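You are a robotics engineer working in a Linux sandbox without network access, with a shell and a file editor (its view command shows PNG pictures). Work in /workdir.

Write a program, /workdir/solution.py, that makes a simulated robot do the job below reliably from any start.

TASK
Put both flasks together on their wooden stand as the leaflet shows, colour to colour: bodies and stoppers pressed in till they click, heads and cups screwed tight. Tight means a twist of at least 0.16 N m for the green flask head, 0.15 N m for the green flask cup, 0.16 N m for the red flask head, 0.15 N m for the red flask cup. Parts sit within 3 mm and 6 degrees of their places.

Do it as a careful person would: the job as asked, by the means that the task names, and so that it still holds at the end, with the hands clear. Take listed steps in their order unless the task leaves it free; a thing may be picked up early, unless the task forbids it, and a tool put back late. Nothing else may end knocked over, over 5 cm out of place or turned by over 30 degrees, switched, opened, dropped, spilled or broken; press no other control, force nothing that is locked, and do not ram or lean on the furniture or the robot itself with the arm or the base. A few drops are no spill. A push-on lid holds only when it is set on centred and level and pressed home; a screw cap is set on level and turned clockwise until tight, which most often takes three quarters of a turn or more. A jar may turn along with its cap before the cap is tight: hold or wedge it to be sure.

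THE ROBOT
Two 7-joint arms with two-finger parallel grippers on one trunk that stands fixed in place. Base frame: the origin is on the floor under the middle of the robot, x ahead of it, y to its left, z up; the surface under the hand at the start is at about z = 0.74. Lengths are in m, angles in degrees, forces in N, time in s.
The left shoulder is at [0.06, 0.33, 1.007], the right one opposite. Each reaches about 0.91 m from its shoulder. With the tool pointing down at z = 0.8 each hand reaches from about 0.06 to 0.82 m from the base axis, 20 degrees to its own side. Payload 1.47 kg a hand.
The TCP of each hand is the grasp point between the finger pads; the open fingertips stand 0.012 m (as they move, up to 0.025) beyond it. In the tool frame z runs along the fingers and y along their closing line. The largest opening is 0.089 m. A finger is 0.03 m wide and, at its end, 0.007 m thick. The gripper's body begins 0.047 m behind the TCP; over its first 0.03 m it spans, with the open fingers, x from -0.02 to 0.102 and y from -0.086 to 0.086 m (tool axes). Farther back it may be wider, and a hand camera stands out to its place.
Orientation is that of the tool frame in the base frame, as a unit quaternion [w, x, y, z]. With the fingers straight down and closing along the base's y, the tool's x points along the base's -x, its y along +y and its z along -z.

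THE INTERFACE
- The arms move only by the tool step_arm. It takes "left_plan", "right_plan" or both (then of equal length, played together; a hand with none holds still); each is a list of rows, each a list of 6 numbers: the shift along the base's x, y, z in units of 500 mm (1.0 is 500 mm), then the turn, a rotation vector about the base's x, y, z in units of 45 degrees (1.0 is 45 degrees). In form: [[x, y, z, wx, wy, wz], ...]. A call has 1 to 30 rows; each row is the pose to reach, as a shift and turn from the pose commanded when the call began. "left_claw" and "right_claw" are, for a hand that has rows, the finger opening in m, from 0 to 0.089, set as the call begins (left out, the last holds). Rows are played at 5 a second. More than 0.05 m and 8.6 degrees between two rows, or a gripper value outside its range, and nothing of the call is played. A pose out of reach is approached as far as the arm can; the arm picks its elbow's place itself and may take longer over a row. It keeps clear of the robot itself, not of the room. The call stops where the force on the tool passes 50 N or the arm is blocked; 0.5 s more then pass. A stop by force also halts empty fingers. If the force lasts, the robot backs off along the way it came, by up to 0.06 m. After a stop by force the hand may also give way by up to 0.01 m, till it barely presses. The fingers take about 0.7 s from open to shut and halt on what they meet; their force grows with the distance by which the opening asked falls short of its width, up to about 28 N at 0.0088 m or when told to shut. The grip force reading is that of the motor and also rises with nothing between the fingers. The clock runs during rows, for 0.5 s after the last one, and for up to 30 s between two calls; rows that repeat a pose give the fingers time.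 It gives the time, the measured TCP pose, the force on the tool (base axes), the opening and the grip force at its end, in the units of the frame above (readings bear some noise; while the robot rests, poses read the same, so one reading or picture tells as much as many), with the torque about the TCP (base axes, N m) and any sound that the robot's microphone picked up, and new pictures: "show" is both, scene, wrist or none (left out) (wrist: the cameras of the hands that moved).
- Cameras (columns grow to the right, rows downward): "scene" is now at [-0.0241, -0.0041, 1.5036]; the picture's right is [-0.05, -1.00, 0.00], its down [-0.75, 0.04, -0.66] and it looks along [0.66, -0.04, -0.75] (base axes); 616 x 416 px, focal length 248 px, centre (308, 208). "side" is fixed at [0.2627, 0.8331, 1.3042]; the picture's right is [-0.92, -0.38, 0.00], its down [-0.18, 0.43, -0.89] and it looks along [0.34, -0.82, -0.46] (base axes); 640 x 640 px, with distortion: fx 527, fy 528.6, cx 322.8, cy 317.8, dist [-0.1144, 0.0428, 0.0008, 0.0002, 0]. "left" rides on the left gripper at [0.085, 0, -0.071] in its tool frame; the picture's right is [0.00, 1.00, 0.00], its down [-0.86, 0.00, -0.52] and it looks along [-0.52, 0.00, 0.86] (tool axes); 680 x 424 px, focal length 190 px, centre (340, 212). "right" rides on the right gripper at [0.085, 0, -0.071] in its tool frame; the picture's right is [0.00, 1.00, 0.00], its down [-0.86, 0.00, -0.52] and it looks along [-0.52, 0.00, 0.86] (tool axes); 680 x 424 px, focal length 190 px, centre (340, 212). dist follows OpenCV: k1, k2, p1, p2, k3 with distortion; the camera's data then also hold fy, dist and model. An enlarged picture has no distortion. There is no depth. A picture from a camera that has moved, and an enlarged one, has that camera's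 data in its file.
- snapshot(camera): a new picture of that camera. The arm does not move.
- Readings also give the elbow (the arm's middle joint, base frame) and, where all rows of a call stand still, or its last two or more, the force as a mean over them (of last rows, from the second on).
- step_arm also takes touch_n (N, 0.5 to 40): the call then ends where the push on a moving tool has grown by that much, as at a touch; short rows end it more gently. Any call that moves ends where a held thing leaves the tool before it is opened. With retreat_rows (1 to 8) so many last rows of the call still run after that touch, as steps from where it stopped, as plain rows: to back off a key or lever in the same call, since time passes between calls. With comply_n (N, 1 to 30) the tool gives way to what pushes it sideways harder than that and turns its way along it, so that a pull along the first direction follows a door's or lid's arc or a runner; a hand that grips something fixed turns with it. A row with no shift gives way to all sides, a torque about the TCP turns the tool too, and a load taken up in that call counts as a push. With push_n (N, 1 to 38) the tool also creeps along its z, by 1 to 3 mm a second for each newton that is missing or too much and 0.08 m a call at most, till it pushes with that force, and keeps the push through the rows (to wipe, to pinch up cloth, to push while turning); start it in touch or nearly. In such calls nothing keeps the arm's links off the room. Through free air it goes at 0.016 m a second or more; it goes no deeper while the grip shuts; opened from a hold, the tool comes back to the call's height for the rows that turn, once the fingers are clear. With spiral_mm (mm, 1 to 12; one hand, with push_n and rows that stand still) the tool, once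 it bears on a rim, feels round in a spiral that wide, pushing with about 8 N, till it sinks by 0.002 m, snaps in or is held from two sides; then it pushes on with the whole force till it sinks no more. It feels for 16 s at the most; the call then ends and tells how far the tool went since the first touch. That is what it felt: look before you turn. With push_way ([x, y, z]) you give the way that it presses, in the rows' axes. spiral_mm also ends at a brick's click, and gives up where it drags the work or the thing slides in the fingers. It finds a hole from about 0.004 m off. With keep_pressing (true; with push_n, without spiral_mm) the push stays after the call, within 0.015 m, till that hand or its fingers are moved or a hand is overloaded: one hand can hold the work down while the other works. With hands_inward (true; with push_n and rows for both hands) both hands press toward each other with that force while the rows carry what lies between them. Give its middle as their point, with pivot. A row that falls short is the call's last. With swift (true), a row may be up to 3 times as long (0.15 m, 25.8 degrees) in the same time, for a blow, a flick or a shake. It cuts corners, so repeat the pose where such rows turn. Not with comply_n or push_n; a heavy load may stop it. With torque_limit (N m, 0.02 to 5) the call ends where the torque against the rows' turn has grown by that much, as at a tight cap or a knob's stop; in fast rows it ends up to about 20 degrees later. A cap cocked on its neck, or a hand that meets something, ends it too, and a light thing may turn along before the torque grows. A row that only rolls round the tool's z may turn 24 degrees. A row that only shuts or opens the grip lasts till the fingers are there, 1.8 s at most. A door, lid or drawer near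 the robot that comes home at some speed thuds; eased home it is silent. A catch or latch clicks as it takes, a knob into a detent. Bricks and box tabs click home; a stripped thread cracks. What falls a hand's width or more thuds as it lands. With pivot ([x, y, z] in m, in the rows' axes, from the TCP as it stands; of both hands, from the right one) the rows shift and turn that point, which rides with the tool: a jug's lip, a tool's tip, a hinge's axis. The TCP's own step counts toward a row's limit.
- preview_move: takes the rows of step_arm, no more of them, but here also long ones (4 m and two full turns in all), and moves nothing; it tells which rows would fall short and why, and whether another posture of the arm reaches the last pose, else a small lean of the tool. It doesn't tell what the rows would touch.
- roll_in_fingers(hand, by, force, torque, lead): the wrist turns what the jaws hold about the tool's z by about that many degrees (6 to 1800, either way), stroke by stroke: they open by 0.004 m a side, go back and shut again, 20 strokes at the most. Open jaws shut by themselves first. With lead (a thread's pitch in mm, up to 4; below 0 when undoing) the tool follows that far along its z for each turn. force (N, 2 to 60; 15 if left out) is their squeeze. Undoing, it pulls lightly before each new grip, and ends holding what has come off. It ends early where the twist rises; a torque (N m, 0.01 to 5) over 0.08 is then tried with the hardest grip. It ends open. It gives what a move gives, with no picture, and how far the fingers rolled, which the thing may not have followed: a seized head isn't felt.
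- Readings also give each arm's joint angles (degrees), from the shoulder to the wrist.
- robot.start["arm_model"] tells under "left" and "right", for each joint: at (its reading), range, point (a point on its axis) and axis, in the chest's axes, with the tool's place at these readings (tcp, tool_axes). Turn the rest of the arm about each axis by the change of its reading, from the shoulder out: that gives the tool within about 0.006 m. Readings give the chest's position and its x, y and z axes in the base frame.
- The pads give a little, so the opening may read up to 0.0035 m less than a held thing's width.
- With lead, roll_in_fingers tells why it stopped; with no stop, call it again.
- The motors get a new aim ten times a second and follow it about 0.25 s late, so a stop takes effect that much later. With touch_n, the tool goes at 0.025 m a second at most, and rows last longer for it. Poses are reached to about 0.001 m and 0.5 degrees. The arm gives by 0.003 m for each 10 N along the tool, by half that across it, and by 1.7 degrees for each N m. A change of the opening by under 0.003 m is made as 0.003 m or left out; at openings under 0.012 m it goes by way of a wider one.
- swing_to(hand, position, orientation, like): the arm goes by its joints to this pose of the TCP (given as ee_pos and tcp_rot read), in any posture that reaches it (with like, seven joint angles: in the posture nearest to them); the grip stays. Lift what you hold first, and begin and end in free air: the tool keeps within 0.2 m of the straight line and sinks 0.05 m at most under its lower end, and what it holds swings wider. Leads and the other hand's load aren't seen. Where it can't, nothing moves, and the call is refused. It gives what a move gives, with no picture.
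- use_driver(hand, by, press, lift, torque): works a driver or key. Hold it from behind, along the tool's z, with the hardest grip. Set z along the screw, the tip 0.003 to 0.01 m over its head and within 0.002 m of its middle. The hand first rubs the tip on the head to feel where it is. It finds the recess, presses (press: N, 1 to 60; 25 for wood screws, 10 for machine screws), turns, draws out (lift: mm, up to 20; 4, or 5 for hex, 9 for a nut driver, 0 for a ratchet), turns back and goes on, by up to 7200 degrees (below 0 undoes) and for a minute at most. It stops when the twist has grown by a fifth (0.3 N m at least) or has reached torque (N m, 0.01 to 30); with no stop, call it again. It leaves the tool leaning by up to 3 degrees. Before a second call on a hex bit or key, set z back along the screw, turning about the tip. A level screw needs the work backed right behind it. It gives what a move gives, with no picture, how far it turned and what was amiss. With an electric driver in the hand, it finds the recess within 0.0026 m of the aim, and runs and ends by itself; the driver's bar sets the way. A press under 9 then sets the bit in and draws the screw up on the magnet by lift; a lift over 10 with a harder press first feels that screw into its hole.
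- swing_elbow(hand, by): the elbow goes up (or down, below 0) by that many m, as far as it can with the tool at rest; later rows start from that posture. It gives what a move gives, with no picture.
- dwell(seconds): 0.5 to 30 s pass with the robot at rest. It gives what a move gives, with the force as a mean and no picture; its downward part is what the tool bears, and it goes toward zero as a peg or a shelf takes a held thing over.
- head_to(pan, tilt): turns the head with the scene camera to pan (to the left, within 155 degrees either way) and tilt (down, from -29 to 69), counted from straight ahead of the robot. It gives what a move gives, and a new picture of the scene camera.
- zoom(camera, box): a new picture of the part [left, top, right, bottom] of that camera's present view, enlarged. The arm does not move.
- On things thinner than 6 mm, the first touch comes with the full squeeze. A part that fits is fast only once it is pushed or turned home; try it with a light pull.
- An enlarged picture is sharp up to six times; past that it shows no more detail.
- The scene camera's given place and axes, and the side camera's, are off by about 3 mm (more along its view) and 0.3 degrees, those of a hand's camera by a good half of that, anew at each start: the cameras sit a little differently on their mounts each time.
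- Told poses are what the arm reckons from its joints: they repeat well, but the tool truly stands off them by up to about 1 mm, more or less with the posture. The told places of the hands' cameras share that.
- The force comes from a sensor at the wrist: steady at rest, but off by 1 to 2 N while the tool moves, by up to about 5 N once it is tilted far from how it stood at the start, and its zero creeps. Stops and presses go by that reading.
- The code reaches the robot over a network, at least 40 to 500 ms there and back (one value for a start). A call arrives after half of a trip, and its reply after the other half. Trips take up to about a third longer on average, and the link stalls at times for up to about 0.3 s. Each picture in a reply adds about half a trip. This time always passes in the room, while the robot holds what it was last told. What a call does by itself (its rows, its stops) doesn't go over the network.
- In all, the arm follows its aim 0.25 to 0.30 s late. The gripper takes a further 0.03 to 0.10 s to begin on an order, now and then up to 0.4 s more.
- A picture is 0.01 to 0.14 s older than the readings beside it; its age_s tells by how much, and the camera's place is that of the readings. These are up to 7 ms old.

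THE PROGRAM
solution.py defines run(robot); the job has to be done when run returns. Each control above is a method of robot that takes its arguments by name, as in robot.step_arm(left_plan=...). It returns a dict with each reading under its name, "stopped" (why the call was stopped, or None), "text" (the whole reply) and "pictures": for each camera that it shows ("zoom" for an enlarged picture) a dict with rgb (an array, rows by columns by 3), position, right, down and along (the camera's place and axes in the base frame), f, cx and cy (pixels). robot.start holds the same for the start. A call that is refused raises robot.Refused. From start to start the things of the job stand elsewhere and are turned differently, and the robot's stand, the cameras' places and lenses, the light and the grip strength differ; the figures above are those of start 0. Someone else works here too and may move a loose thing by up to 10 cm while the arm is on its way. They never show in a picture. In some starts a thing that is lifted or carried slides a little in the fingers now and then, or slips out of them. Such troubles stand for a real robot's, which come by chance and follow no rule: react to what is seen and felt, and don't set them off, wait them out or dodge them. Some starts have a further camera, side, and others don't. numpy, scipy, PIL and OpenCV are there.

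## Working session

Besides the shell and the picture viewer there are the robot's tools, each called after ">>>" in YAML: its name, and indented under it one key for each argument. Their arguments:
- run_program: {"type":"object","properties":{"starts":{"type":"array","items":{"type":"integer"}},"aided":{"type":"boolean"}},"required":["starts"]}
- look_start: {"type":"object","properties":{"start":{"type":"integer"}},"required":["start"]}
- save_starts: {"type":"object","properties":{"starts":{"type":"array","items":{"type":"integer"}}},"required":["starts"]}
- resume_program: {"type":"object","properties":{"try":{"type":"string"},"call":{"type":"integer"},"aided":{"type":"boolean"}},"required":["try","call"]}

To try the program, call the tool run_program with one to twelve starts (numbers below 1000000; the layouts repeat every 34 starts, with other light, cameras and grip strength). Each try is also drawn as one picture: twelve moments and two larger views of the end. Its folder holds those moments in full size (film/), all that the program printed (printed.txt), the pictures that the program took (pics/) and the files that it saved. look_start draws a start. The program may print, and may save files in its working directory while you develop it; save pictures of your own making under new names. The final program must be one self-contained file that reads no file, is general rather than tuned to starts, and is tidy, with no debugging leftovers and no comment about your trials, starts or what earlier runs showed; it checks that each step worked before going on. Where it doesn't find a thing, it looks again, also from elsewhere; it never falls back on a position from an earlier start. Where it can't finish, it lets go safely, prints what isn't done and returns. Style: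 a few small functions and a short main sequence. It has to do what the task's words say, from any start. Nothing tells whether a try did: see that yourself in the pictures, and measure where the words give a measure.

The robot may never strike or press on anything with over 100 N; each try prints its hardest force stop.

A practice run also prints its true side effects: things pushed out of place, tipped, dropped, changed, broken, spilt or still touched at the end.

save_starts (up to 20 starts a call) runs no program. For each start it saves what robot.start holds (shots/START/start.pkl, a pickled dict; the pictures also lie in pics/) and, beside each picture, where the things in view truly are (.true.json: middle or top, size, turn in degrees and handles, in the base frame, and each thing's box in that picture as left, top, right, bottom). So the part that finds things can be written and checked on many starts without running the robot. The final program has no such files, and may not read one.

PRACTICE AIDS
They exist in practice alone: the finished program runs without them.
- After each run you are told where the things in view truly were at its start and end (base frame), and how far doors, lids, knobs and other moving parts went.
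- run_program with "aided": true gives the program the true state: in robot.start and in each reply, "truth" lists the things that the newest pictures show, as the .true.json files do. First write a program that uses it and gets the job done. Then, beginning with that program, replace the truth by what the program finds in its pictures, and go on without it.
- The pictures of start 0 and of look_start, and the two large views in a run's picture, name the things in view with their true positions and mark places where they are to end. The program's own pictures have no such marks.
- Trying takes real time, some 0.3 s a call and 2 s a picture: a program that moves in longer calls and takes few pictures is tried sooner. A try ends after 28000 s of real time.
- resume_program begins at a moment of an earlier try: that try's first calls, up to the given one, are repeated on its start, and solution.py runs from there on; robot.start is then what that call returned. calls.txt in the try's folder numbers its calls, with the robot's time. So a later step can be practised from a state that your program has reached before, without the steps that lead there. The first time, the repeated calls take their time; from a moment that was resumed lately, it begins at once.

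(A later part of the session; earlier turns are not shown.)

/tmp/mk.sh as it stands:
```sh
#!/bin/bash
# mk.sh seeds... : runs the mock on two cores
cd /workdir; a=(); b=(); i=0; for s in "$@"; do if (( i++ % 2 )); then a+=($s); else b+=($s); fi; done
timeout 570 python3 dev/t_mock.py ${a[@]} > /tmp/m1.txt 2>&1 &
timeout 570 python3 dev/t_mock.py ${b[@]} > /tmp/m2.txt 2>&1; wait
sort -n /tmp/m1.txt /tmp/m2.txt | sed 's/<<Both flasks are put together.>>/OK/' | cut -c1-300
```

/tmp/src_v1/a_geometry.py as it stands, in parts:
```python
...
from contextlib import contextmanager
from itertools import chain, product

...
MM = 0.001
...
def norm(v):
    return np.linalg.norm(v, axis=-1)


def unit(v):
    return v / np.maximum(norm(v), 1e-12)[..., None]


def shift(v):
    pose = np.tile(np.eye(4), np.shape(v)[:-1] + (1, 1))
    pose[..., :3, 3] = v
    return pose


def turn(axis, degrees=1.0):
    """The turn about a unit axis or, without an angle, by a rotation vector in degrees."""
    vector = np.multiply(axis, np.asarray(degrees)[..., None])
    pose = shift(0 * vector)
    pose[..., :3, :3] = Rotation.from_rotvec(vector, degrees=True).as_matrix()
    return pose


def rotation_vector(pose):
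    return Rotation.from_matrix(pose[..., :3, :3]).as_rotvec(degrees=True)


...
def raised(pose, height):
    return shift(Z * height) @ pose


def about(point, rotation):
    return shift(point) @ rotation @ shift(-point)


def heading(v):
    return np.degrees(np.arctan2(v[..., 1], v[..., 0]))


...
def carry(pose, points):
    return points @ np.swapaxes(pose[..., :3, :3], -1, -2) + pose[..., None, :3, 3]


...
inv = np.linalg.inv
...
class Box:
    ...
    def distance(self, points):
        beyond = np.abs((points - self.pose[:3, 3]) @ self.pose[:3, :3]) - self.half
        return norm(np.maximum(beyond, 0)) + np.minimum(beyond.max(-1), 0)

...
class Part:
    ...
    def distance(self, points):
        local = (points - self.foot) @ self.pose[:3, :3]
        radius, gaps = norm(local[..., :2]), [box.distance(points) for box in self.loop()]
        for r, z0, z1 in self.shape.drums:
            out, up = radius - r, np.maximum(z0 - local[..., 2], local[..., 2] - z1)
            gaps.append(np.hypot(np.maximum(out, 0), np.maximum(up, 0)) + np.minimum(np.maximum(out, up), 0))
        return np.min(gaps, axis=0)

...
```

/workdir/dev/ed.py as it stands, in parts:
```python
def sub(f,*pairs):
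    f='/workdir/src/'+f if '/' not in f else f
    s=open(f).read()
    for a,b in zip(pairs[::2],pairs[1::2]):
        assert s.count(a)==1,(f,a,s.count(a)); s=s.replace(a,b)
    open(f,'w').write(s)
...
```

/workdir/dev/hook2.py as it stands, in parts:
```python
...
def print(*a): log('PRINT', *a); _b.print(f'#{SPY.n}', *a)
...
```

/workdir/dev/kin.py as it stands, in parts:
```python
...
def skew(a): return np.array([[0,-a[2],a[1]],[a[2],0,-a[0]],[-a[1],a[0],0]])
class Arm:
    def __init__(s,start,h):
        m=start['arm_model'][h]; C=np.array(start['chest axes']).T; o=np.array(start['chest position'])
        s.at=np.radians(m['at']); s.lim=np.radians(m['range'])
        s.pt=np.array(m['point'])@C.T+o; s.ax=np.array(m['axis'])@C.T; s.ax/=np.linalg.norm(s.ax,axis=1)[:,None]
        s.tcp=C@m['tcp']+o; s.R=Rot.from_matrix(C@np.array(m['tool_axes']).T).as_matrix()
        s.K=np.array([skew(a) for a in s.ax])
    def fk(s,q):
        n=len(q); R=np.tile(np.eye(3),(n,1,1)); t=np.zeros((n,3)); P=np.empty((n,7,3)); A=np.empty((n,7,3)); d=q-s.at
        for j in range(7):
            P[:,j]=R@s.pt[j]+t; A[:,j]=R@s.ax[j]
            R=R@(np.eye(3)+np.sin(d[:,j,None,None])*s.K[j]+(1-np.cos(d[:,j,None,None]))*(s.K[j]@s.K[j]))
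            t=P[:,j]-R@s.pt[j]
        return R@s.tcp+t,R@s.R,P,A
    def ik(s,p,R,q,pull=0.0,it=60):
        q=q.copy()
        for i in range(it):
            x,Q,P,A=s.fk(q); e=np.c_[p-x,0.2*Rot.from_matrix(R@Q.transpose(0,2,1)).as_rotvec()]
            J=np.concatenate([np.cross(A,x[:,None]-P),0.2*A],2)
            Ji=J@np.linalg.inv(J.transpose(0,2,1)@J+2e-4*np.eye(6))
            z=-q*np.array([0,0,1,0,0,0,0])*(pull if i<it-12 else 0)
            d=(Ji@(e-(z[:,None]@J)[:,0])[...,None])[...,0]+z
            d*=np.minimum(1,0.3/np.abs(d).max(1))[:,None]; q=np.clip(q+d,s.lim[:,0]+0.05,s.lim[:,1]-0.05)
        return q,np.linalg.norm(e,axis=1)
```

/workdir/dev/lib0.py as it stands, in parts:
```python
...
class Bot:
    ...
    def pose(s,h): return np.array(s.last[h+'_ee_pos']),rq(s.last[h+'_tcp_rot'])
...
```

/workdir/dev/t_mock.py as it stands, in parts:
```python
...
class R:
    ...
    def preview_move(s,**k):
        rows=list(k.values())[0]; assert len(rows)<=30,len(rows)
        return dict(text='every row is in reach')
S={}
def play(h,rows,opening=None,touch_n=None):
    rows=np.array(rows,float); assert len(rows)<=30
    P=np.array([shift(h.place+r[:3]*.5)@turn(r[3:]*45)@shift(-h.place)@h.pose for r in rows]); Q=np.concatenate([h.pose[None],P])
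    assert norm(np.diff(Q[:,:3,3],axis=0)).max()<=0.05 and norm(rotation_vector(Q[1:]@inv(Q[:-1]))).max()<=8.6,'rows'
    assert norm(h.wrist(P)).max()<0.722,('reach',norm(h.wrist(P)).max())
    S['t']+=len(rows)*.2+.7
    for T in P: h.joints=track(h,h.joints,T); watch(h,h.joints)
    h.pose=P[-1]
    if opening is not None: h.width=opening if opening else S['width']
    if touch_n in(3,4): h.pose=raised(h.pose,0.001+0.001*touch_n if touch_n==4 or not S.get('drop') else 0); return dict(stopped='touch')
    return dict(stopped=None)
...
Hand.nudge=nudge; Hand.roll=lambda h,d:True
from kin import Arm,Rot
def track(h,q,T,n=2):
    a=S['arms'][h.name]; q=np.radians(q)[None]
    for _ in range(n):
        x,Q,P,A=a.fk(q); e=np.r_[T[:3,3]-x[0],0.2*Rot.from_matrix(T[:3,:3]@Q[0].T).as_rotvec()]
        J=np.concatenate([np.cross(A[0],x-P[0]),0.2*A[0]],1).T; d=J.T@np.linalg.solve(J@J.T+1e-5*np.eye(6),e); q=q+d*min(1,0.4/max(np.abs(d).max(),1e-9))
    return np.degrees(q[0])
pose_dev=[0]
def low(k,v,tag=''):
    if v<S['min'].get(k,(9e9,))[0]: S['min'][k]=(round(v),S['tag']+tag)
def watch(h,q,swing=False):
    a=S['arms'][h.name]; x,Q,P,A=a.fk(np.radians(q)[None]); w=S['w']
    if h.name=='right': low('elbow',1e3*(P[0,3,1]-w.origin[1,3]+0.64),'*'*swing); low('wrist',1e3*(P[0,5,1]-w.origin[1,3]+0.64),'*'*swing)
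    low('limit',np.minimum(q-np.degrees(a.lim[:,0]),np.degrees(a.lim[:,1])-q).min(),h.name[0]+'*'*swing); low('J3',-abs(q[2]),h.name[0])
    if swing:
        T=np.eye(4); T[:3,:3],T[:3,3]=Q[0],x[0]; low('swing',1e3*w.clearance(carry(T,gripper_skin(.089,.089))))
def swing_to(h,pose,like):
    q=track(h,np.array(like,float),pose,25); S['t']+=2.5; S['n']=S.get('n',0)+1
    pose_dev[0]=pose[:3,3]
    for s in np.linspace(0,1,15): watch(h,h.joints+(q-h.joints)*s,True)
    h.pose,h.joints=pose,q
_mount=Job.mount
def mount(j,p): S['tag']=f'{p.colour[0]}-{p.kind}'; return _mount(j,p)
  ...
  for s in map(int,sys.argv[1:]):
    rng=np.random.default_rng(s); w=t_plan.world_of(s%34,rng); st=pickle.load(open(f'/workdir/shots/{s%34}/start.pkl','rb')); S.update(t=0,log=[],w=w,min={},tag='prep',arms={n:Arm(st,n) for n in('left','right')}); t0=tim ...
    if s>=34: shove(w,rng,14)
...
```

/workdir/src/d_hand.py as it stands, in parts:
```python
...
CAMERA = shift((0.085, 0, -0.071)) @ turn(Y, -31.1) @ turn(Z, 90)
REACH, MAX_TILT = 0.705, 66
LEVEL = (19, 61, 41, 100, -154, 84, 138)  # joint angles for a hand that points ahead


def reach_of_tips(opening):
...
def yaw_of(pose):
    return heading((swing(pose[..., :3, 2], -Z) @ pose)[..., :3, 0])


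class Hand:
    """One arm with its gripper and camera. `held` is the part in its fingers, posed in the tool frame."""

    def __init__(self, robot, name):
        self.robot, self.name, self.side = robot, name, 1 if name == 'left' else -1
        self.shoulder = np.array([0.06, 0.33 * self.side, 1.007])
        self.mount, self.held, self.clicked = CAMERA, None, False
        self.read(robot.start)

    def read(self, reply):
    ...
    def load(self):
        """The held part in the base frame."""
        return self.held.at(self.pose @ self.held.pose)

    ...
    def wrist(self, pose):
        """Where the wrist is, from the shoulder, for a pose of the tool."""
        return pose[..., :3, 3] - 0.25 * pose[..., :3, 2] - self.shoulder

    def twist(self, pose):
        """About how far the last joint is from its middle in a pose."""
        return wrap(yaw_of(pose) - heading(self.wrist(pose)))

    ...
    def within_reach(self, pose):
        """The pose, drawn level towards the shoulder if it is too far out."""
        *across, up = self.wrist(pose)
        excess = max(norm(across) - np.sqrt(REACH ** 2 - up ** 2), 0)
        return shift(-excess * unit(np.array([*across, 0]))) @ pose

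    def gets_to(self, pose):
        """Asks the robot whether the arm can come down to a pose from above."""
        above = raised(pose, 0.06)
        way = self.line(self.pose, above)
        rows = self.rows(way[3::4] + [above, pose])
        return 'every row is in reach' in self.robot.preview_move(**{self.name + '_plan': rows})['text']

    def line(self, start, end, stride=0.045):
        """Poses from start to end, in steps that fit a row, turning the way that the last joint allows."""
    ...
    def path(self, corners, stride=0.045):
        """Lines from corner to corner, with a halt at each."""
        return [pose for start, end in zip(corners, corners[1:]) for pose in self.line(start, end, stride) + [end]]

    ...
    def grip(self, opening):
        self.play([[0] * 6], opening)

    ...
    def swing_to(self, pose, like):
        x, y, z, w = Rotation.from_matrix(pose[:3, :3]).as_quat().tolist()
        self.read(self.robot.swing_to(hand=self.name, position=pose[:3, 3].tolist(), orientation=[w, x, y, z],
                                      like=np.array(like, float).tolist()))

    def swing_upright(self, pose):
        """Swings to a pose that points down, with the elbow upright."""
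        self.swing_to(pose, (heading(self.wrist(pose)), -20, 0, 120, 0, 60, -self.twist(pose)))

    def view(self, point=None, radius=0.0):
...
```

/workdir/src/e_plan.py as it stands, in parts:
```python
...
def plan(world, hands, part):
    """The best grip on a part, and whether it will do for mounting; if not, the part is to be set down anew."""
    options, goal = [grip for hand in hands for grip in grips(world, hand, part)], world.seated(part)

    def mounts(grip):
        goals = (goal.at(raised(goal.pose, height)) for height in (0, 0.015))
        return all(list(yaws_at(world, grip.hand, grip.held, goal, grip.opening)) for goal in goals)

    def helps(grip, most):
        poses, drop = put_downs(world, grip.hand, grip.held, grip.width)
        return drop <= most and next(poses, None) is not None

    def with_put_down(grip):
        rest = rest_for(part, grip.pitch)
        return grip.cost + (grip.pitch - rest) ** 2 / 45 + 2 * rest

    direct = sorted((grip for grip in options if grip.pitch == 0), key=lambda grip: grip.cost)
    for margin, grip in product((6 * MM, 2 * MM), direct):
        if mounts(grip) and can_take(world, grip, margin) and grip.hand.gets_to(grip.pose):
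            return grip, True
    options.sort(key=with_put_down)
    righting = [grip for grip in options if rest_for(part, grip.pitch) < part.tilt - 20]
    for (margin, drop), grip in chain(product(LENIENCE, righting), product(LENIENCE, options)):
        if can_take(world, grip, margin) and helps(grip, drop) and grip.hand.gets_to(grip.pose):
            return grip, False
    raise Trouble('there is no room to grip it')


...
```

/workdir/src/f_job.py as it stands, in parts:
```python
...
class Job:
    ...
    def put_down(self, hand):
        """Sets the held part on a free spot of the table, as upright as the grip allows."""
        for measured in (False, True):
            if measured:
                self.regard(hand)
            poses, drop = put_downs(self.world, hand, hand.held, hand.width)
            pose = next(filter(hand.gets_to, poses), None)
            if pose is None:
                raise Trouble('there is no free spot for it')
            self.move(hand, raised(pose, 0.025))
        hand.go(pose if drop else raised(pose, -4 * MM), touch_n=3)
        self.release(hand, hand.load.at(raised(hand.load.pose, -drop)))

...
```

```bash
cd /workdir; python3 - <<'E'
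import pickle,glob,numpy as np
for s in (0,5,11,24,33):
    st=pickle.load(open(f'shots/{s}/start.pkl','rb'))
    for h in ('left','right'):
        m=st['arm_model'][h]; print(s,h,np.round(m['at']),np.round(np.array(m['axis'])[[0,2,4,6]],1).tolist(),np.round(st[h+'_ee_pos'],2),np.round(st[h+'_tcp_rot'],2))
E
cat dev/ed.py; grep -n "swing" runs/023_start24/log.txt | head -20
```

```text
0 left [  29.   -3.    3.  109.    0.   74. -148.] [[0.0, 0.0, -1.0], [0.0, -0.0, -1.0], [-0.8, 0.5, 0.3], [0.0, -0.0, 1.0]] [0.45 0.09 1.04] [ 0. -0.  1.  0.]
0 right [-70. -35.  50. 123.  26.  82. 151.] [[0.0, 0.0, 1.0], [-0.2, 0.5, 0.8], [0.9, -0.5, -0.1], [0.0, 0.0, -1.0]] [ 0.44 -0.36  1.04] [0. 0. 1. 0.]
5 left [  39.  -17.  -14.  119.   -4.   78. -154.] [[0.0, 0.0, -1.0], [0.2, -0.2, -1.0], [-0.9, 0.4, 0.2], [0.0, -0.0, 1.0]] [0.43 0.18 1.06] [0. 0. 1. 0.]
5 right [-45. -37.  -3. 139.  -2.  78. 134.] [[0.0, 0.0, 1.0], [-0.4, 0.4, 0.8], [0.7, -0.7, -0.2], [0.0, 0.0, -1.0]] [ 0.26 -0.55  1.03] [0. 0. 1. 0.]
11 left [  40.  -12.  -13.  118.   -3.   74. -152.] [[0.0, 0.0, -1.0], [0.2, -0.1, -1.0], [-0.8, 0.4, 0.3], [-0.0, -0.0, 1.0]] [0.44 0.15 1.03] [ 0. -0.  1.  0.]
11 right [  83.  -19.  -52.  123.  -15.   70. -142.] [[0.0, 0.0, 1.0], [-0.0, -0.3, 0.9], [0.7, 0.6, -0.3], [0.0, 0.0, -1.0]] [ 0.44 -0.15  1.  ] [0. 0. 1. 0.]
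24 left [ 108.  -34.  -87.  100.  -34.   84. -154.] [[0.0, 0.0, -1.0], [-0.2, -0.5, -0.8], [-0.9, 0.4, 0.1], [-0.0, -0.0, 1.0]] [0.56 0.32 1.03] [ 0. -0.  1.  0.]
24 right [  55.  -12.  -26.  116.   -5.   75. -149.] [[0.0, 0.0, 1.0], [-0.1, -0.2, 1.0], [0.8, 0.5, -0.3], [-0.0, -0.0, -1.0]] [ 0.44 -0.14  1.04] [0. 0. 1. 0.]
33 left [  41.   -7.  -12.  113.   -2.   74. -150.] [[0.0, 0.0, -1.0], [0.1, -0.1, -1.0], [-0.8, 0.5, 0.3], [0.0, -0.0, 1.0]] [0.45 0.12 1.04] [0. 0. 1. 0.]
33 right [  60.  -26.  -22.  121.   -9.   83. -139.] [[0.0, 0.0, 1.0], [-0.2, -0.4, 0.9], [0.8, 0.6, -0.1], [0.0, 0.0, -1.0]] [ 0.36 -0.14  1.08] [0. 0. 1. 0.]
def sub(f,*pairs):
    f='/workdir/src/'+f if '/' not in f else f
    s=open(f).read()
    for a,b in zip(pairs[::2],pairs[1::2]):
        assert s.count(a)==1,(f,a,s.count(a)); s=s.replace(a,b)
    open(f,'w').write(s)
def between(f,a,b,new):
    f='/workdir/src/'+f if '/' not in f else f
    s=open(f).read(); i=s.index(a); j=s.index(b,i+1) if b else len(s); open(f,'w').write(s[:i]+new+s[j:])grep: runs/023_start24/log.txt: No such file or directory
```

```bash
cd /workdir; python3 - <<'E'
import sys; sys.path.insert(0,'dev')
from ed import *
sub('d_hand.py','''        """Swings to a pose that points down, with the elbow upright."""
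        self.swing_to(pose, (heading(self.wrist(pose)), -20, 0, 120, 0, 60, -self.twist(pose)))
''','''        """Swings to a pose that points down, with the elbow up; the right one leans away from the side wall."""
        like = np.array([-self.side * heading(self.wrist(pose)), -20, 0, 120, 0, 60, self.side * self.twist(pose)])
        self.swing_to(pose, like + np.array(LEAN) * (self.side < 0))
''','''LEVEL = (19, 61, 41, 100, -154, 84, 138)  # joint angles for a hand that points ahead
''','''LEVEL = (19, 61, 41, 100, -154, 84, 138)  # joint angles for a hand that points ahead
LEAN = (-65, -15, 50, 0, 25, 20, -25)  # how the joints change as the elbow leans inward
''')
E
/tmp/mk.sh 24 19 9 13 58 53 17 20 3 92
```

```text
3 57s t662 swings 66 limit -11 g-cupl; J3 -151 r-bodyr; swing 36 r-stopper; elbow 233 prep*; wrist 203 g-ring; OK
9 25s t589 swings 62 limit -13 r-cupr*; J3 -136 g-strainerr; swing 37 r-stopper; elbow 128 prep*; wrist 193 g-strainer; OK
13 46s t649 swings 65 limit -13 r-cupr*; J3 -148 g-bodyr; swing 39 r-head; elbow 182 g-cup*; wrist 232 r-stopper*; OK
17 45s t651 swings 65 limit -13 r-cupr*; J3 -152 r-stopperr; swing 51 r-head; elbow 131 prep*; wrist 233 r-stopper*; OK
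19 45s t664 swings 66 limit -3 r-cupr*; J3 -156 r-stopperr; swing 53 r-cup; elbow 136 g-body; wrist 141 r-stopper; OK
20 34s t609 swings 63 limit -40 r-bodyr; J3 -131 r-headr; swing 40 r-head; elbow 130 prep*; wrist 222 r-body; OK
24 33s t604 swings 63 limit 10 r-cupr*; J3 -137 r-stopperr; swing 53 r-cup; elbow 43 r-boot; wrist 144 r-boot; OK
53 38s t624 swings 64 limit -3 r-cupr*; J3 -164 r-bodyr; swing 53 r-cup; elbow 57 r-stopper; wrist 83 r-stopper; OK
58 33s t604 swings 63 limit 10 r-cupr*; J3 -136 r-stopperr; swing 53 r-cup; elbow 77 r-head; wrist 199 g-strainer; OK
92 75s t661 swings 66 limit 10 r-cupr*; J3 -148 r-bodyr; swing 32 g-body; elbow 32 g-strainer; wrist 91 r-boot; OK
```

```bash
cd /workdir; cat > /tmp/tr.py <<'E'
import sys; sys.argv=['x']+sys.argv[1:]
src=open('/workdir/dev/t_mock.py').read()
src=src.replace("    h.pose=P[-1]\n","    h.pose=P[-1]; trace(h,'play')\n").replace("    h.pose,h.joints=pose,q\n","    h.pose,h.joints=pose,q; trace(h,'swing')\n")
src=src.replace("pose_dev=[0]\n","""pose_dev=[0]
import os
def trace(h,what):
    if h.name=='right' and S['tag'] in os.environ['TAG'].split(','):
        x,Q,P,A=S['arms'][h.name].fk(np.radians(h.joints)[None]); y=S['w'].origin[1,3]-0.64
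        print(S['tag'],what,np.round(h.place,2),'dir',np.round(h.pose[:3,2],2),'yaw %.0f'%yaw_of(h.pose),'J',np.round(h.joints).astype(int),'elb %.0f wr %.0f'%(1e3*(P[0,3,1]-y),1e3*(P[0,5,1]-y)),h.held or '')
""")
exec(src)
E
(TAG=r-boot python3 /tmp/tr.py 24 > /tmp/a.txt &  TAG=r-head python3 /tmp/tr.py 58 > /tmp/b.txt; wait); cat /tmp/a.txt /tmp/b.txt | cut -c1-170
```

```text
r-boot play [ 0.5 -0.3  0.8] dir [-0.   0.2 -1. ] yaw -5 J [-55  24  62 124  -8  46  15] elb 60 wr 149 
r-boot play [ 0.5 -0.3  0.8] dir [-0.   0.2 -1. ] yaw -5 J [-55  24  62 124  -8  46  15] elb 60 wr 149 
r-boot play [ 0.5 -0.3  0.8] dir [-0.   0.2 -1. ] yaw -5 J [-47  32  51 126 -17  37  19] elb 43 wr 144 
r-boot play [ 0.5 -0.3  0.8] dir [-0.   0.2 -1. ] yaw -5 J [-47  32  51 126 -17  37  19] elb 43 wr 144 
r-boot play [0.6 0.1 0.8] dir [-0. -0. -1.] yaw 8 J [ 19  63  39  56 -36  71  44] elb 273 wr 520 red boot
r-boot play [0.6 0.1 0.8] dir [-0. -0. -1.] yaw 8 J [ 19  63  39  57 -36  71  45] elb 273 wr 519 red boot
r-boot play [0.6 0.1 0.8] dir [-0. -0. -1.] yaw 8 J [ 19  64  39  57 -37  69  45] elb 273 wr 519 red boot
r-boot play [0.6 0.1 0.8] dir [-0. -0. -1.] yaw 8 J [ 19  64  39  57 -37  70  45] elb 273 wr 519 
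r-boot play [0.6 0.1 0.8] dir [ 0. -0. -1.] yaw 68 J [ 16  64  47  55 -43  76 -14] elb 266 wr 518 
r-boot play [0.6 0.1 1. ] dir [ 0. -0. -1.] yaw 68 J [ 17  50  52  46 -37  96 -17] elb 263 wr 497 
r-boot swing [ 0.3 -0.3  1. ] dir [ 0. -0. -1.] yaw 0 J [-46 -54  34 140  27  89 -25] elb 322 wr 212 
24 34s t604 swings 63 limit 10 r-cupr*; J3 -137 r-stopperr; swing 53 r-cup; elbow 43 r-boot; wrist 144 r-boot; <<Both flasks are put together.>>
r-head play [ 0.3 -0.3  1. ] dir [ 0. -0. -1.] yaw 0 J [-46 -54  34 140  27  89 -25] elb 322 wr 212 
r-head swing [ 0.5 -0.1  1.1] dir [ 0. -0. -1.] yaw 0 J [-57  -7  89 103   7  77  30] elb 207 wr 392 
r-head swing [ 0.5 -0.1  1. ] dir [ 1.   0.2 -0. ] yaw 10 J [ -19  -17   63  147 -136   49  165] elb 214 wr 368 
r-head play [0.5 0.1 0.8] dir [ 1.   0.2 -0. ] yaw 10 J [   9   55   49  125 -155   99  141] elb 231 wr 475 
r-head play [0.6 0.1 0.8] dir [ 1.   0.2 -0. ] yaw 10 J [   9   59   46  111 -159   88  138] elb 229 wr 486 
r-head play [0.6 0.1 0.8] dir [ 1.   0.2 -0. ] yaw 10 J [   9   59   46  111 -159   88  138] elb 229 wr 486 
r-head play [0.6 0.1 0.8] dir [ 1.   0.2 -0. ] yaw 10 J [   9   59   46  111 -159   88  138] elb 229 wr 486 
r-head play [0.5 0.1 0.8] dir [ 1.   0.2 -0. ] yaw 10 J [   9   55   49  125 -155   99  141] elb 231 wr 475 
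r-head play [ 0.5 -0.1  1. ] dir [ 1.   0.2 -0. ] yaw 10 J [ -64   24  111  151 -143   73  139] elb 77 wr 338 
r-head swing [ 0.5 -0.1  1.1] dir [ 0. -0. -1.] yaw 0 J [-57  -7  89 103   7  77  30] elb 207 wr 392 
r-head swing [ 0.3 -0.3  1. ] dir [ 0. -0. -1.] yaw 0 J [-46 -54  34 140  27  89 -25] elb 322 wr 212 
58 34s t604 swings 63 limit 10 r-cupr*; J3 -136 r-stopperr; swing 53 r-cup; elbow 77 r-head; wrist 199 g-strainer; <<Both flasks are put together.>>
```

```bash
cd /workdir; cat /tmp/t1.py; cat runs/023_start24/printed.txt | cut -c1-200
```

```text
def run(robot):
    np.set_printoptions(precision=3, suppress=True, linewidth=200)
    L, R = Hand(robot, 'left'), Hand(robot, 'right')
    def show(tag, r=None):
        if r: R.read(r)
        print(tag, R.place, R.joints.round(), r and (r['t'], r['right_elbow'], r['stopped']))
    L.swing_to(pointing((0.33, 0.42, 1.03)), READY)
    R.swing_to(lookout(0.55, -0.15), READY); show('lookout')
    for pan, tilt in ((-60, 10), (-90, 10), (-90, 45), (-130, 20), (-35, 10)):
        robot.head_to(pan=pan, tilt=tilt)
    R.go(pointing((0.45, -0.05, 1.03)))
    show('front')
    for pan, tilt in ((-75, 5), (-60, 45)):
        robot.head_to(pan=pan, tilt=tilt)
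    for by in (0.2, -0.03, 0.2):
        r = robot.swing_elbow(hand='right', by=by); show(f'elbow {by}', r)
    print(r['text'][:600])
    R.go(pointing((0.6, 0.05, 0.95))); show('far')
    for by in (0.2, -0.02, 0.2):
        r = robot.swing_elbow(hand='right', by=by); show(f'elbow {by}', r)
    R.go(pointing((0.33, -0.3, 1.03))); show('home')
    for like in ((5, -40, 0, 140, 0, 80, 0), (30, -40, -20, 140, 0, 80, 0), (5, -40, 0, 140, 0, 80, 0)):
        R.swing_to(R.pose, like); show(f'like {like}', R.play([[0] * 6]))
    robot.snapshot(camera='scene')
lookout [ 0.5  -0.15  1.07] [ 14. -21.  12. 131. -12.  43.  33.] None
front [ 0.45 -0.05  1.03] [ 19.   0.  17. 106.   0.  74.  36.] None
elbow 0.2 [ 0.45  -0.051  1.03 ] [ 19.   0.  17. 106.   0.  74.  36.] (24.2, [0.1039, -0.299, 1.3001], None)
elbow -0.03 [ 0.45  -0.051  1.03 ] [-46.  28.  97. 105. -28.  80.  57.] (26.5, [0.1881, -0.3879, 1.2699], None)
elbow 0.2 [ 0.45  -0.051  1.03 ] [-50.   9.  91. 106.  -9.  74.  43.] (27.8, [0.1299, -0.3322, 1.2959], None)
t: 27.8
left_ee_pos: [0.3299, 0.42, 1.0298]
left_tcp_rot: [0.0, 1.0, 0.0, 0.0]
left_ft_force: [0.0, 0.6, -0.2]
left_ft_torque: [-0.08, 0.01, 0.0]
left_gripper_width: 0.0887
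left_finger_force: 0.0
left_joint angles: [5.0, -41.0, -17.2, 139.9, -11.4, 80.0, -6.1]
left_elbow: [-0.0932, 0.3589, 1.2609]
right_ee_pos: [0.4496, -0.0508, 1.0301]
right_tcp_rot: [0.0, 1.0, -0.001, -0.003]
right_ft_force: [0.0, 0.2, -0.1]
right_ft_torque: [-0.04, 0.0, 0.0]
right_gripper_width: 0.0887
right_finger_force: 0.0
right_joint angles: [-50.2, 9.2, 90.6, 106.0, -9.4, 74.5, 43.1]
right_elbow: [0.1299, -0.3322, 1.29
far [0.6  0.05 0.95] [  9.  51.  52.  59. -38.  85.  52.] None
elbow 0.2 [0.6   0.05  0.951] [ 27.  42.  15.  61. -10.  78.  40.] (31.5, [0.2629, -0.213, 1.191], None)
elbow -0.02 [0.6  0.05 0.95] [ 13.  47.  41.  60. -29.  82.  48.] (33.0, [0.2881, -0.2412, 1.1759], None)
elbow 0.2 [0.6  0.05 0.95] [28. 42. 14. 61. -9. 78. 40.] (34.4, [0.2618, -0.2111, 1.191], None)
home [ 0.33 -0.3   1.03] [ 10. -42.  -2. 142.  -2.  80.   8.] None
like (5, -40, 0, 140, 0, 80, 0) [ 0.33 -0.3   1.03] [  5. -42.   1. 142.   1.  80.   6.] (39.3, [-0.0951, -0.343, 1.261], None)
like (30, -40, -20, 140, 0, 80, 0) [ 0.33 -0.3   1.03] [ 17. -42.  -8. 142.  -6.  80.  12.] (41.4, [-0.089, -0.384, 1.2589], None)
like (5, -40, 0, 140, 0, 80, 0) [ 0.33 -0.3   1.03] [  4. -42.   2. 142.   1.  80.   5.] (43.5, [-0.096, -0.34, 1.26], None)
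```

```bash
cd /workdir; python3 - <<'E'
import sys; sys.path.insert(0,'dev')
from ed import *
sub('d_hand.py','''        """Swings to a pose that points down, with the elbow up; the right one leans away from the side wall."""
        like = np.array([-self.side * heading(self.wrist(pose)), -20, 0, 120, 0, 60, self.side * self.twist(pose)])
        self.swing_to(pose, like + np.array(LEAN) * (self.side < 0))
''','''        """Swings to a pose that points down, with the elbow upright."""
        self.swing_to(pose, (-self.side * heading(self.wrist(pose)), -20, 0, 120, 0, 60, self.side * self.twist(pose)))
''','''LEAN = (-65, -15, 50, 0, 25, 20, -25)  # how the joints change as the elbow leans inward
''','')
E
sed -i 's/np.round(h.place,2)/(100*h.place).round().astype(int)/; s/np.round(h.pose\[:3,2\],2)/(100*h.pose[:3,2]).round().astype(int)/' /tmp/tr.py
(TAG=r-body python3 /tmp/tr.py 20 13 > /tmp/a.txt &  TAG=r-stopper,search python3 /tmp/tr.py 17 > /tmp/b.txt; wait); cat /tmp/a.txt /tmp/b.txt | uniq | cut -c1-170
```

```text
r-body play [ 57 -26  86] dir [ 77  48 -43] yaw 66 J [ 102  -76  -98  151   21  -39 -130] elb -18 wr 272 
r-body play [ 57 -26  79] dir [ 77  48 -43] yaw 66 J [ 104  -87 -109  148   11  -41 -135] elb -22 wr 273 
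r-body play [31 -3 87] dir [-25 -43 -87] yaw 60 J [ 200  -63 -117   81  137  -98 -153] elb 386 wr 722 red body
r-body play [31 -3 84] dir [-25 -43 -87] yaw 60 J [ 200  -65 -118   82  135  -95 -153] elb 389 wr 722 red body
r-body play [31 -3 85] dir [-25 -43 -87] yaw 60 J [ 200  -65 -118   82  136  -96 -153] elb 388 wr 722 
r-body play [ 31  -3 102] dir [-25 -43 -87] yaw 60 J [ 202  -54 -111   68  143 -115 -155] elb 388 wr 721 
r-body swing [ 33 -40 103] dir [   0    0 -100] yaw 0 J [-15 -40   0 141   0  79 -15] elb 287 wr 199 
20 39s t609 swings 63 limit -27 r-bodyr*; J3 -118 r-bodyr; swing 46 r-body; elbow -22 r-body; wrist 189 r-body*; <<Both flasks are put together.>>
r-body play [ 72 -18  87] dir [ 11 -65 -75] yaw 51 J [ 18  61  20  48 -56  92 -12] elb 355 wr 527 
r-body play [ 72 -18  80] dir [ 11 -65 -75] yaw 51 J [ 18  67  19  49 -57  87  -8] elb 355 wr 523 
r-body play [42  2 90] dir [-14  80 -59] yaw 97 J [-53  53  83 138   1  20 -78] elb 94 wr 379 red body
r-body play [41  3 86] dir [-15  85 -50] yaw 100 J [-50  62  78 141  -1  13 -86] elb 81 wr 382 red body
r-body play [41  3 83] dir [-15  85 -50] yaw 100 J [-47  65  74 140  -2  10 -89] elb 85 wr 384 red body
r-body play [41  3 84] dir [-15  85 -50] yaw 100 J [-48  65  74 140  -2  11 -89] elb 84 wr 383 
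r-body play [ 41   3 102] dir [-15  85 -50] yaw 100 J [-63  53 103 137   5  28 -72] elb 71 wr 373 
r-body swing [ 33 -40 103] dir [   0    0 -100] yaw 0 J [-15 -40   0 141   0  79 -15] elb 287 wr 199 
13 49s t649 swings 65 limit -13 r-cupr*; J3 -109 g-cupr; swing 24 r-body; elbow 71 r-body*; wrist 199 prep*; <<Both flasks are put together.>>
search play [ 33 -40 103] dir [   0    0 -100] yaw 0 J [-15 -40   0 141   0  79 -15] elb 287 wr 199 
search swing [ 48  -6 107] dir [ 50   0 -87] yaw -0 J [ 34 -13   4 123 -23  48  51] elb 245 wr 461 
search swing [ 48 -38 107] dir [ 50   0 -87] yaw -0 J [ -7 -32  -1 141   5  42 -11] elb 263 wr 215 
search swing [ 33 -40 103] dir [   0    0 -100] yaw 0 J [-15 -40   0 141   0  79 -15] elb 287 wr 199 
search play [ 33 -40 103] dir [   0    0 -100] yaw 0 J [-15 -40   0 141   0  79 -15] elb 287 wr 199 
search swing [ 57   2 107] dir [ 50   0 -87] yaw -0 J [ 38  10   2  97 -25  52  52] elb 315 wr 540 
search swing [ 57 -27 107] dir [ 50   0 -87] yaw -0 J [  7 -14   1 126  -6  38  11] elb 249 wr 295 
search swing [ 33 -40 103] dir [   0    0 -100] yaw 0 J [-15 -40   0 141   0  79 -15] elb 287 wr 199 
search play [ 33 -40 103] dir [   0    0 -100] yaw 0 J [-15 -40   0 141   0  79 -15] elb 287 wr 199 
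search swing [ 36  -9 107] dir [ 50   0 -87] yaw -0 J [ 45 -35   3 140 -24  57  59] elb 164 wr 425 
search swing [ 36 -36 107] dir [ 50   0 -87] yaw -0 J [ -8 -61   0 155   4  56 -10] elb 281 wr 233 
search swing [ 33 -40 103] dir [   0    0 -100] yaw 0 J [-15 -40   0 141   0  79 -15] elb 287 wr 199 
r-stopper play [ 74 -21  85] dir [   5   -2 -100] yaw -20 J [  3  52  13  61 -13  65  36] elb 275 wr 352 
r-stopper play [ 74 -21  78] dir [   5   -2 -100] yaw -20 J [  3  57  12  64 -14  58  37] elb 276 wr 351 
r-stopper play [46 -1 86] dir [-13  76 -63] yaw 82 J [-47  47  74 133  13  23 -77] elb 119 wr 373 red stopper
r-stopper play [41  3 79] dir [-15  85 -50] yaw 100 J [ -43   67   68  139    5    8 -100] elb 95 wr 389 red stopper
r-stopper play [41  3 77] dir [-15  85 -50] yaw 100 J [ -42   70   65  137    4    7 -102] elb 98 wr 391 red stopper
r-stopper play [41  3 77] dir [-15  85 -50] yaw 100 J [ -42   70   65  137    4    7 -102] elb 98 wr 391 
r-stopper play [ 41   3 102] dir [-15  85 -50] yaw 100 J [-65  49 104 136  13  29 -78] elb 80 wr 375 
r-stopper swing [ 33 -40 103] dir [   0    0 -100] yaw 0 J [-15 -40   0 141   0  79 -15] elb 287 wr 199 
r-stopper play [40  5 84] dir [   0    0 -100] yaw 5 J [  6  23  45 116 -21  49  58] elb 303 wr 562 
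r-stopper play [40  5 77] dir [   0    0 -100] yaw 5 J [ 11  31  39 118 -30  41  63] elb 318 wr 559 
r-stopper play [60  0 98] dir [   0    0 -100] yaw 31 J [  5  41  45  67 -28  82  14] elb 304 wr 526 red stopper
r-stopper play [60  0 97] dir [   0    0 -100] yaw 31 J [  4  41  44  68 -28  81  14] elb 303 wr 526 red stopper
r-stopper play [60  0 95] dir [   0    0 -100] yaw 31 J [  4  42  44  70 -28  79  15] elb 301 wr 525 red stopper
r-stopper play [60  0 96] dir [   0    0 -100] yaw 31 J [  4  42  44  70 -28  79  14] elb 301 wr 526 
r-stopper play [60  0 99] dir [   0    0 -100] yaw 31 J [  5  41  45  64 -28  85  13] elb 308 wr 526 
r-stopper play [60  0 98] dir [   0    0 -100] yaw 31 J [  5  41  45  67 -28  82  14] elb 304 wr 526 
r-stopper play [60  0 96] dir [   0    0 -100] yaw 31 J [  4  42  44  69 -28  80  14] elb 302 wr 526 
r-stopper play [60  0 97] dir [   0    0 -100] yaw 31 J [  4  41  44  68 -28  81  14] elb 303 wr 526 
r-stopper play [60  0 99] dir [   0    0 -100] yaw 31 J [  5  41  45  65 -28  84  14] elb 307 wr 526 
r-stopper play [ 60   0 102] dir [   0    0 -100] yaw 31 J [  7  42  44  58 -28  89  13] elb 315 wr 527 
r-stopper swing [ 33 -40 103] dir [   0    0 -100] yaw 0 J [-15 -40   0 141   0  79 -15] elb 287 wr 199 
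17 51s t651 swings 65 limit -13 r-cupr*; J3 -128 g-stopperl; swing 53 g-cup; elbow 80 r-stopper*; wrist 199 prep*; <<Both flasks are put together.>>
```

```bash
cd /workdir; cat dev/hook.py dev/hook2.py; grep -n "swing" runs/022_start9/log.txt | head -30 | sed 's/  */ /g' | cut -c1-220
```

```text
# ======== practice hook
import builtins as _b, pickle as _pk, time as _time
np.set_printoptions(precision=1, suppress=True, linewidth=250, legacy='1.25')
def log(*a): _b.print(*a, file=open('log.txt', 'a'))
class Spy:
    def __init__(s, robot):
        s.r, s.start, s.Refused, s.n, s.truth, s.t = robot, robot.start, robot.Refused, 0, {}, 0
        for t in robot.start.get('truth') or []: s.truth[t['name']] = t
    def __getattr__(s, name):
        def call(**kw):
            s.n += 1
            try: rep = getattr(s.r, name)(**kw)
            except s.Refused as e: log(f'    #{s.n} {name} REFUSED', e); raise
            for t in rep.get('truth') or []: s.truth[t['name']] = t
            s.t = rep.get('t', s.t)
            h = kw.get('hand') or kw.get('camera') or ('left' if 'left_plan' in kw else 'right')
            if name in ('zoom', 'snapshot'): return rep
            if name == 'preview_move':
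                log(f'    #{s.n} preview {h}', rep['text'].replace('\n', ' | ')[:330]); return rep
            g = lambda k: np.array(rep[f'{h}_{k}'])
            extra = [l for l in rep['text'].split('\n') if l.startswith('heard') or 'rolled' in l or 'short' in l]
            opts = {k: (len(v) if 'plan' in k else round(v, 4) if isinstance(v, float) else v) for k, v in kw.items() if k not in ('hand', 'position', 'orientation', 'like')}
            log(f'    #{s.n} t{s.t:.0f} {name[:5]} {h[0]}', *[f"{k.split('_')[-1] if 'plan' in k or 'claw' in k else k}={v}" for k, v in opts.items()], g('ee_pos') * 1e3, 'F', g('ft_force'), 'Tz %.2f' % g('ft_torque')[2], 'w %.1f' % (g('gripper_width') * 1e3), 'J', g('joint angles').round().astype(int), 'STOP ' + rep['stopped'][:60] if rep['stopped'] else '', *[e[:160] for e in extra])
            return rep
        return call
VIEWS = []
_view = Hand.view
_init = View.__init__
def _vinit(self, picture, *a): _init(self, picture, *a); self.picture = picture
View.__init__ = _vinit
def pack(v): 
    p = dict(v.picture); p['rgb'] = cv2.imencode('.png', p['rgb'])[1]; return p
def _truth(spy, part):
    for n, t in spy.truth.items():
        if n.split()[-1] == part.kind and (('green' in n or 'small' in n) == (part.colour == 'green')):
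            c = np.array(t['centre'])
            if part.kind == 'ring': c = c - 0.0085 * np.array([np.cos(np.radians(t['yaw'])), np.sin(np.radians(t['yaw'])), 0])
            return c, t['tilt'], t['yaw']
def _cmp(spy, p):
    t = _truth(spy, p)
    s = f'{p.middle * 1e3} t{p.tilt:.1f}' + (f' y{heading(p.pose[:3, 0]):.0f}' if p.kind == 'ring' else '')
    return s + (f' ERR {(p.middle - t[0]) * 1e3} t{t[1]}' + (f' y{t[2]}' if p.kind == 'ring' else '') if t else '')
LOOKS, RATINGS = [], []
def _wrap(owner, name, after=None):
    f = getattr(owner, name)
    def g(*a, **k):
        if not after: log(f'  {name}', *[x.name if isinstance(x, Hand) else x for x in a[1:] if isinstance(x, (Hand, Part, str))], f'(after #{SPY.n}, t{SPY.t:.0f})'); _save()
        del RATINGS[:]
        r = f(*a, **k)
        if after: after(r, *a)
        return r
    setattr(owner, name, g)
def _save():
    _pk.dump({k: getattr(JOB.world, k) for k in ('mounted', 'origin')} | dict(parts={k: p.pose for k, p in JOB.world.parts.items()}, mounts=[h.mount for h in JOB.hands], held=[h.held and (h.held.key, h.held.pose) for h in JOB.hands]), open(f'state{SPY.n}.pkl', 'wb'))
_measure = measure
def measure(*a):
    r = _measure(*a); RATINGS.append(r); return r
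def _hview(self, *a):
    v = _view(self, *a); self.last = v; return v
Hand.view = _hview
def _keep(tag, hand, part, seen, play=None):
    _pk.dump(dict(tag=tag, pic=pack(hand.last), mount=hand.mount, pose=hand.pose, width=hand.width, key=part.key, prior=part.pose, seen=seen and seen.pose, play=play, held=hand.held and (hand.held.key, hand.held.pose), parts={k: p.pose for k, p in JOB.world.parts.items()}, truth=dict(SPY.truth)), open(f'look{SPY.n}.pkl', 'wb'))
def _loc(r, job, hand, part, play, *a):
    log(f'   #{SPY.n} locate {part} {max(RATINGS):.2f}', r and f'moved {(r.middle - part.middle) * 1e3} ' + _cmp(SPY, r)); _keep('locate', hand, part, r, play)
def _ins(r, job, hand, part):
    log(f'   #{SPY.n} inspect {part}', np.sort(RATINGS)[::-1][:5] * 100, f'moved {(r.middle - part.middle) * 1e3}', _cmp(SPY, r)); _keep('inspect', hand, part, r)
def _ide(r, w, views, wanted):
    log('   identify', len(views), 'views; missing', *r)
    _pk.dump(dict(views=[dict(tag='survey', pic=pack(v), mount=v.mount, pose=v.tool, width=0.089, point=1) for v in views], truth=dict(SPY.truth), seats={k: p.pose for k, p in w.parts.items()}), open(f'survey{SPY.n}.pkl', 'wb'))
    for p in wanted:
        if p.key in w.parts: log('    ', p, _cmp(SPY, w.parts[p.key]))
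def _hview(self, *a):
    v = _view(self, *a); self.last = v; v.mount, v.tool = self.mount, self.pose; return v
Hand.view = _hview
_wrap(Job, 'locate', _loc); _wrap(Job, 'inspect', _ins); _wrap(World, 'identify', _ide)
for _n in ('mount', 'pick', 'put_down', 'set_in', 'press', 'screw', 'check', 'aim_loop', 'search'): _wrap(Job, _n)
_plan = plan
def plan(w, hands, part):
    t = _time.process_time(); g, ok = _plan(w, hands, part)
    log(f'   plan {g.hand.name} direct={ok} cost {g.cost:.0f} pitch {g.pitch} tilt {angle(g.pose[:3, 2], -Z):.0f} yaw {yaw_of(g.pose):.0f} gap {(g.opening - g.width) * 500:.0f} roomy={can_take(w, g, 0.006)} {_time.process_time() - t:.1f}s'); return g, ok
def print(*a): log('PRINT', *a); _b.print(f'#{SPY.n}', *a)
_jinit, _run = Job.__init__, run
def _ji(self, robot):
    global JOB
    _jinit(self, robot); JOB = self
Job.__init__ = _ji
RESUME = None
def run(robot):
    global SPY, STEPS
    SPY = Spy(robot)
    if RESUME:
        st = _pk.loads(RESUME)
        def prepare(job):
            w = job.world
            for k, p in st['parts'].items(): w.note(Part(*k, p))
            w.furnish(); w.mounted = st['mounted']
            for h, m, held in zip(job.hands, st['mounts'], st['held']): h.mount, h.held = m, held and Part(*held[0], held[1])
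        Job.prepare = prepare; m = Job.mount
        Job.mount = lambda job, part: None if part.key in st['done'] else m(job, part)
    try: _run(SPY)
    finally: _b.print(f'end t{SPY.t:.0f} calls {SPY.n}')
1: #1 t4 swing l [ 500.4 150.2 1069.6] F [-0.1 -0.1 0.2] Tz 0.01 w 88.8 J [ 13 -21 12 131 -12 43 32] 
2: #2 t8 swing r [ 500.2 -150.4 1069.4] F [-0.2 -0.8 -0.5] Tz 0.08 w 88.8 J [ 14 -21 12 131 -12 43 32] 
391: #316 t513 swing r [ 352.9 -395.2 1022.7] F [-0.2 -0.9 -0.1] Tz 0.01 w 88.8 J [-139 49 144 139 -30 85 19] STOP stopped (right hand): the arm was blocked; the commanded pos
408: #332 t614 swing r [ 330.2 -399.3 1030. ] F [-0.3 0. -0.4] Tz 0.00 w 88.5 J [ 7 -42 -16 140 -10 81 -3] 
430: #348 t644 swing r [ 500.1 -148.2 1019.9] F [-0.7 0. -2.7] Tz 0.00 w 88.8 J [ 54 -22 -25 160 -154 56 155] 
447: #364 t735 swing r [ 329.6 -400.6 1029.8] F [-0.4 0.2 -0.4] Tz 0.00 w 88.8 J [ 7 -42 -16 140 -10 80 -3] 
555: #448 t858 swing r [ 499.9 -29.1 1020.5] F [-0.1 0. -2.3] Tz 0.02 w 88.5 J [ 52 -5 -4 146 -135 60 153] 
572: #464 t952 swing r [ 329.6 -400.5 1030.4] F [-0.5 0. -0.4] Tz 0.01 w 88.5 J [ 7 -42 -16 140 -10 80 -3] 
594: #480 t983 swing r [ 499.7 -148.7 1019.9] F [-0.5 -0.2 -2. ] Tz 0.06 w 88.5 J [ 53 -22 -24 160 -154 56 156] 
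611: #496 t1074 swing r [ 329.4 -399.9 1030.5] F [-0.7 0.3 0.2] Tz 0.02 w 88.8 J [ 7 -42 -16 140 -10 81 -3] 
```

```bash
cd /workdir; python3 - <<'E'
import sys; sys.path.insert(0,'dev')
from ed import *
sub('d_hand.py','''class Hand:
    """One arm with''','''class Arm:
    """Foresees the joint angles: the arm follows the tool with the least turns of its joints."""

    def __init__(self, start, name):
        model, chest = start['arm_model'][name], shift(np.array(start['chest position']))
        chest[:3, :3] = np.transpose(start['chest axes'])
        self.zero, self.points = np.array(model['at']), carry(chest, np.array(model['point']))
        self.axes = unit(np.array(model['axis'])) @ chest[:3, :3].T
        self.tool = chest @ shift(np.array(model['tcp']))
        self.tool[:3, :3] = chest[:3, :3] @ np.transpose(model['tool_axes'])

    def links(self, joints):
        """How each link has moved since the start."""
        return np.array(list(accumulate(about(self.points, turn(self.axes, joints - self.zero)), np.matmul)))

    def towards(self, joints, pose, steps=4):
        for _ in range(steps):
            links = self.links(joints)
            points, tool = carry(links, self.points[:, None])[:, 0], links[-1] @ self.tool
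            axes = np.einsum('nij,nj->ni', links[:, :3, :3], self.axes)
            error = np.append(np.degrees(pose[:3, 3] - tool[:3, 3]), rotation_vector(pose @ inv(tool)))
            change = np.linalg.pinv(np.hstack([np.cross(axes, tool[:3, 3] - points), axes]).T, 1e-3) @ error
            joints = joints + change / max(np.abs(change).max() / 6, 1)
        return joints

    def elbows(self, joints, poses):
        postures = accumulate(poses, self.towards, initial=joints)
        return np.array([carry(self.links(posture)[3], self.points[3:4])[0] for posture in postures])


class Hand:
    """One arm with''','''        self.mount, self.held, self.clicked = CAMERA, None, False
''','''        self.arm, self.mount, self.held, self.clicked = Arm(robot.start, name), CAMERA, None, False
''','''like=np.array(like, float).tolist()))
''','''like=self.arm.towards(np.array(like), pose, 80).tolist()))
''','''        """Swings to a pose that points down, with the elbow upright."""
        self.swing_to(pose, (-self.side * heading(self.wrist(pose)), -20, 0, 120, 0, 60, self.side * self.twist(pose)))
''','''        """Swings to a pose that points down, with the elbow over the shoulder rather than out to the side."""
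        self.swing_to(pose, (0, -20, -self.side * heading(self.wrist(pose)), 120, 0, 60, self.side * self.twist(pose)))
''','''    def gets_to(self, pose):
        """Asks the robot whether the arm can come down to a pose from above."""
        above = raised(pose, 0.06)
        way = self.line(self.pose, above)
        rows = self.rows(way[3::4] + [above, pose])
        return 'every row is in reach' in self.robot.preview_move(**{self.name + '_plan': rows})['text']
''','''    def gets_to(self, pose, wall):
        """Whether the arm can come down to a pose from above, and rise again, with its elbow clear of the wall."""
        above = raised(pose, 0.06)
        way = self.line(self.pose, above)
        elbows = self.arm.elbows(self.joints, way + self.path([above, pose, self.within_reach(raised(pose, 0.25))]))
        if wall.distance(elbows).min() < min(ELBOW, wall.distance(elbows[0]) - MM):
            return False
        rows = self.rows(way[3::4] + [above, pose])
        return 'every row is in reach' in self.robot.preview_move(**{self.name + '_plan': rows})['text']
''','REACH, MAX_TILT = 0.705, 66\n','REACH, MAX_TILT, ELBOW = 0.705, 66, 0.125\n')
sub('a_geometry.py','import chain, product','import accumulate, chain, product')
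sub('e_plan.py','margin) and grip.hand.gets_to(grip.pose):','margin) and grip.hand.gets_to(grip.pose, world.walls[2]):','drop) and grip.hand.gets_to(grip.pose):','drop) and grip.hand.gets_to(grip.pose, world.walls[2]):')
sub('f_job.py','next(filter(hand.gets_to, poses), None)','next((pose for pose in poses if hand.gets_to(pose, self.world.walls[2])), None)')
sub('/workdir/dev/t_mock.py','from kin import Arm,Rot','from kin import Arm as Kin,Rot','arms={n:Arm(st,n)','arms={n:Kin(st,n)',
'    for T in P: h.joints=track(h,h.joints,T); watch(h,h.joints)\n','''    for A,B in zip(Q,Q[1:]):
        for u in (.25,.5,.75,1): h.joints=track(h,h.joints,shift(A[:3,3]+u*(B[:3,3]-A[:3,3]))@turn(u*rotation_vector(B@inv(A)))@shift(-A[:3,3])@A,1+(u==1))
        watch(h,h.joints)
''',"q=track(h,np.array(like,float),pose,25);","q=h.arm.towards(np.array(like),pose,80); assert norm(S['arms'][h.name].fk(np.radians(q)[None])[0][0]-pose[:3,3])<2e-3,'ik';")
E
/tmp/mk.sh 24 19 9 13 58 53 17 20 3 92
```

```text
3 60s t662 swings 66 limit -2 g-cupl*; J3 -67 r-cupl; swing 53 r-cup; elbow 233 prep*; wrist 192 g-ring; OK
9 29s t589 swings 62 limit -8 r-headr; J3 -75 prepl; swing 53 r-cup; elbow 128 prep*; wrist 179 g-strainer; OK
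13 42s t631 swings 64 limit -8 r-headr; J3 -66 g-cupr; swing 53 r-cup; elbow 189 prep*; wrist 191 prep*; OK
17 52s t654 swings 65 limit -111 r-stopperr; J3 -132 g-stopperl; swing -14 r-stopper; elbow 131 prep*; wrist 191 r-cup*; OK
19 50s t669 swings 66 limit 1 r-headr; J3 -81 r-bodyr; swing 53 r-cup; elbow 162 g-cup; wrist 127 r-stopper; OK
20 39s t609 swings 63 limit -22 r-bodyr; J3 -103 r-bodyr; swing 53 r-cup; elbow 130 prep*; wrist 180 r-body; OK
24 37s t604 swings 63 limit 11 r-cupr*; J3 -87 prepl; swing 53 r-cup; elbow 125 prep*; wrist 172 r-boot; OK
53 45s t624 swings 64 limit 1 r-headr; J3 -71 r-bodyr; swing 53 r-cup; elbow 162 r-body; wrist 131 r-stopper; OK
58 36s t604 swings 63 limit 11 r-cupr*; J3 -87 prepl; swing 53 r-cup; elbow 125 prep*; wrist 154 g-strainer; OK
92 76s t661 swings 66 limit 11 r-cupr*; J3 -148 g-strainerl; swing 53 r-cup; elbow 125 prep*; wrist 115 r-boot; OK
```

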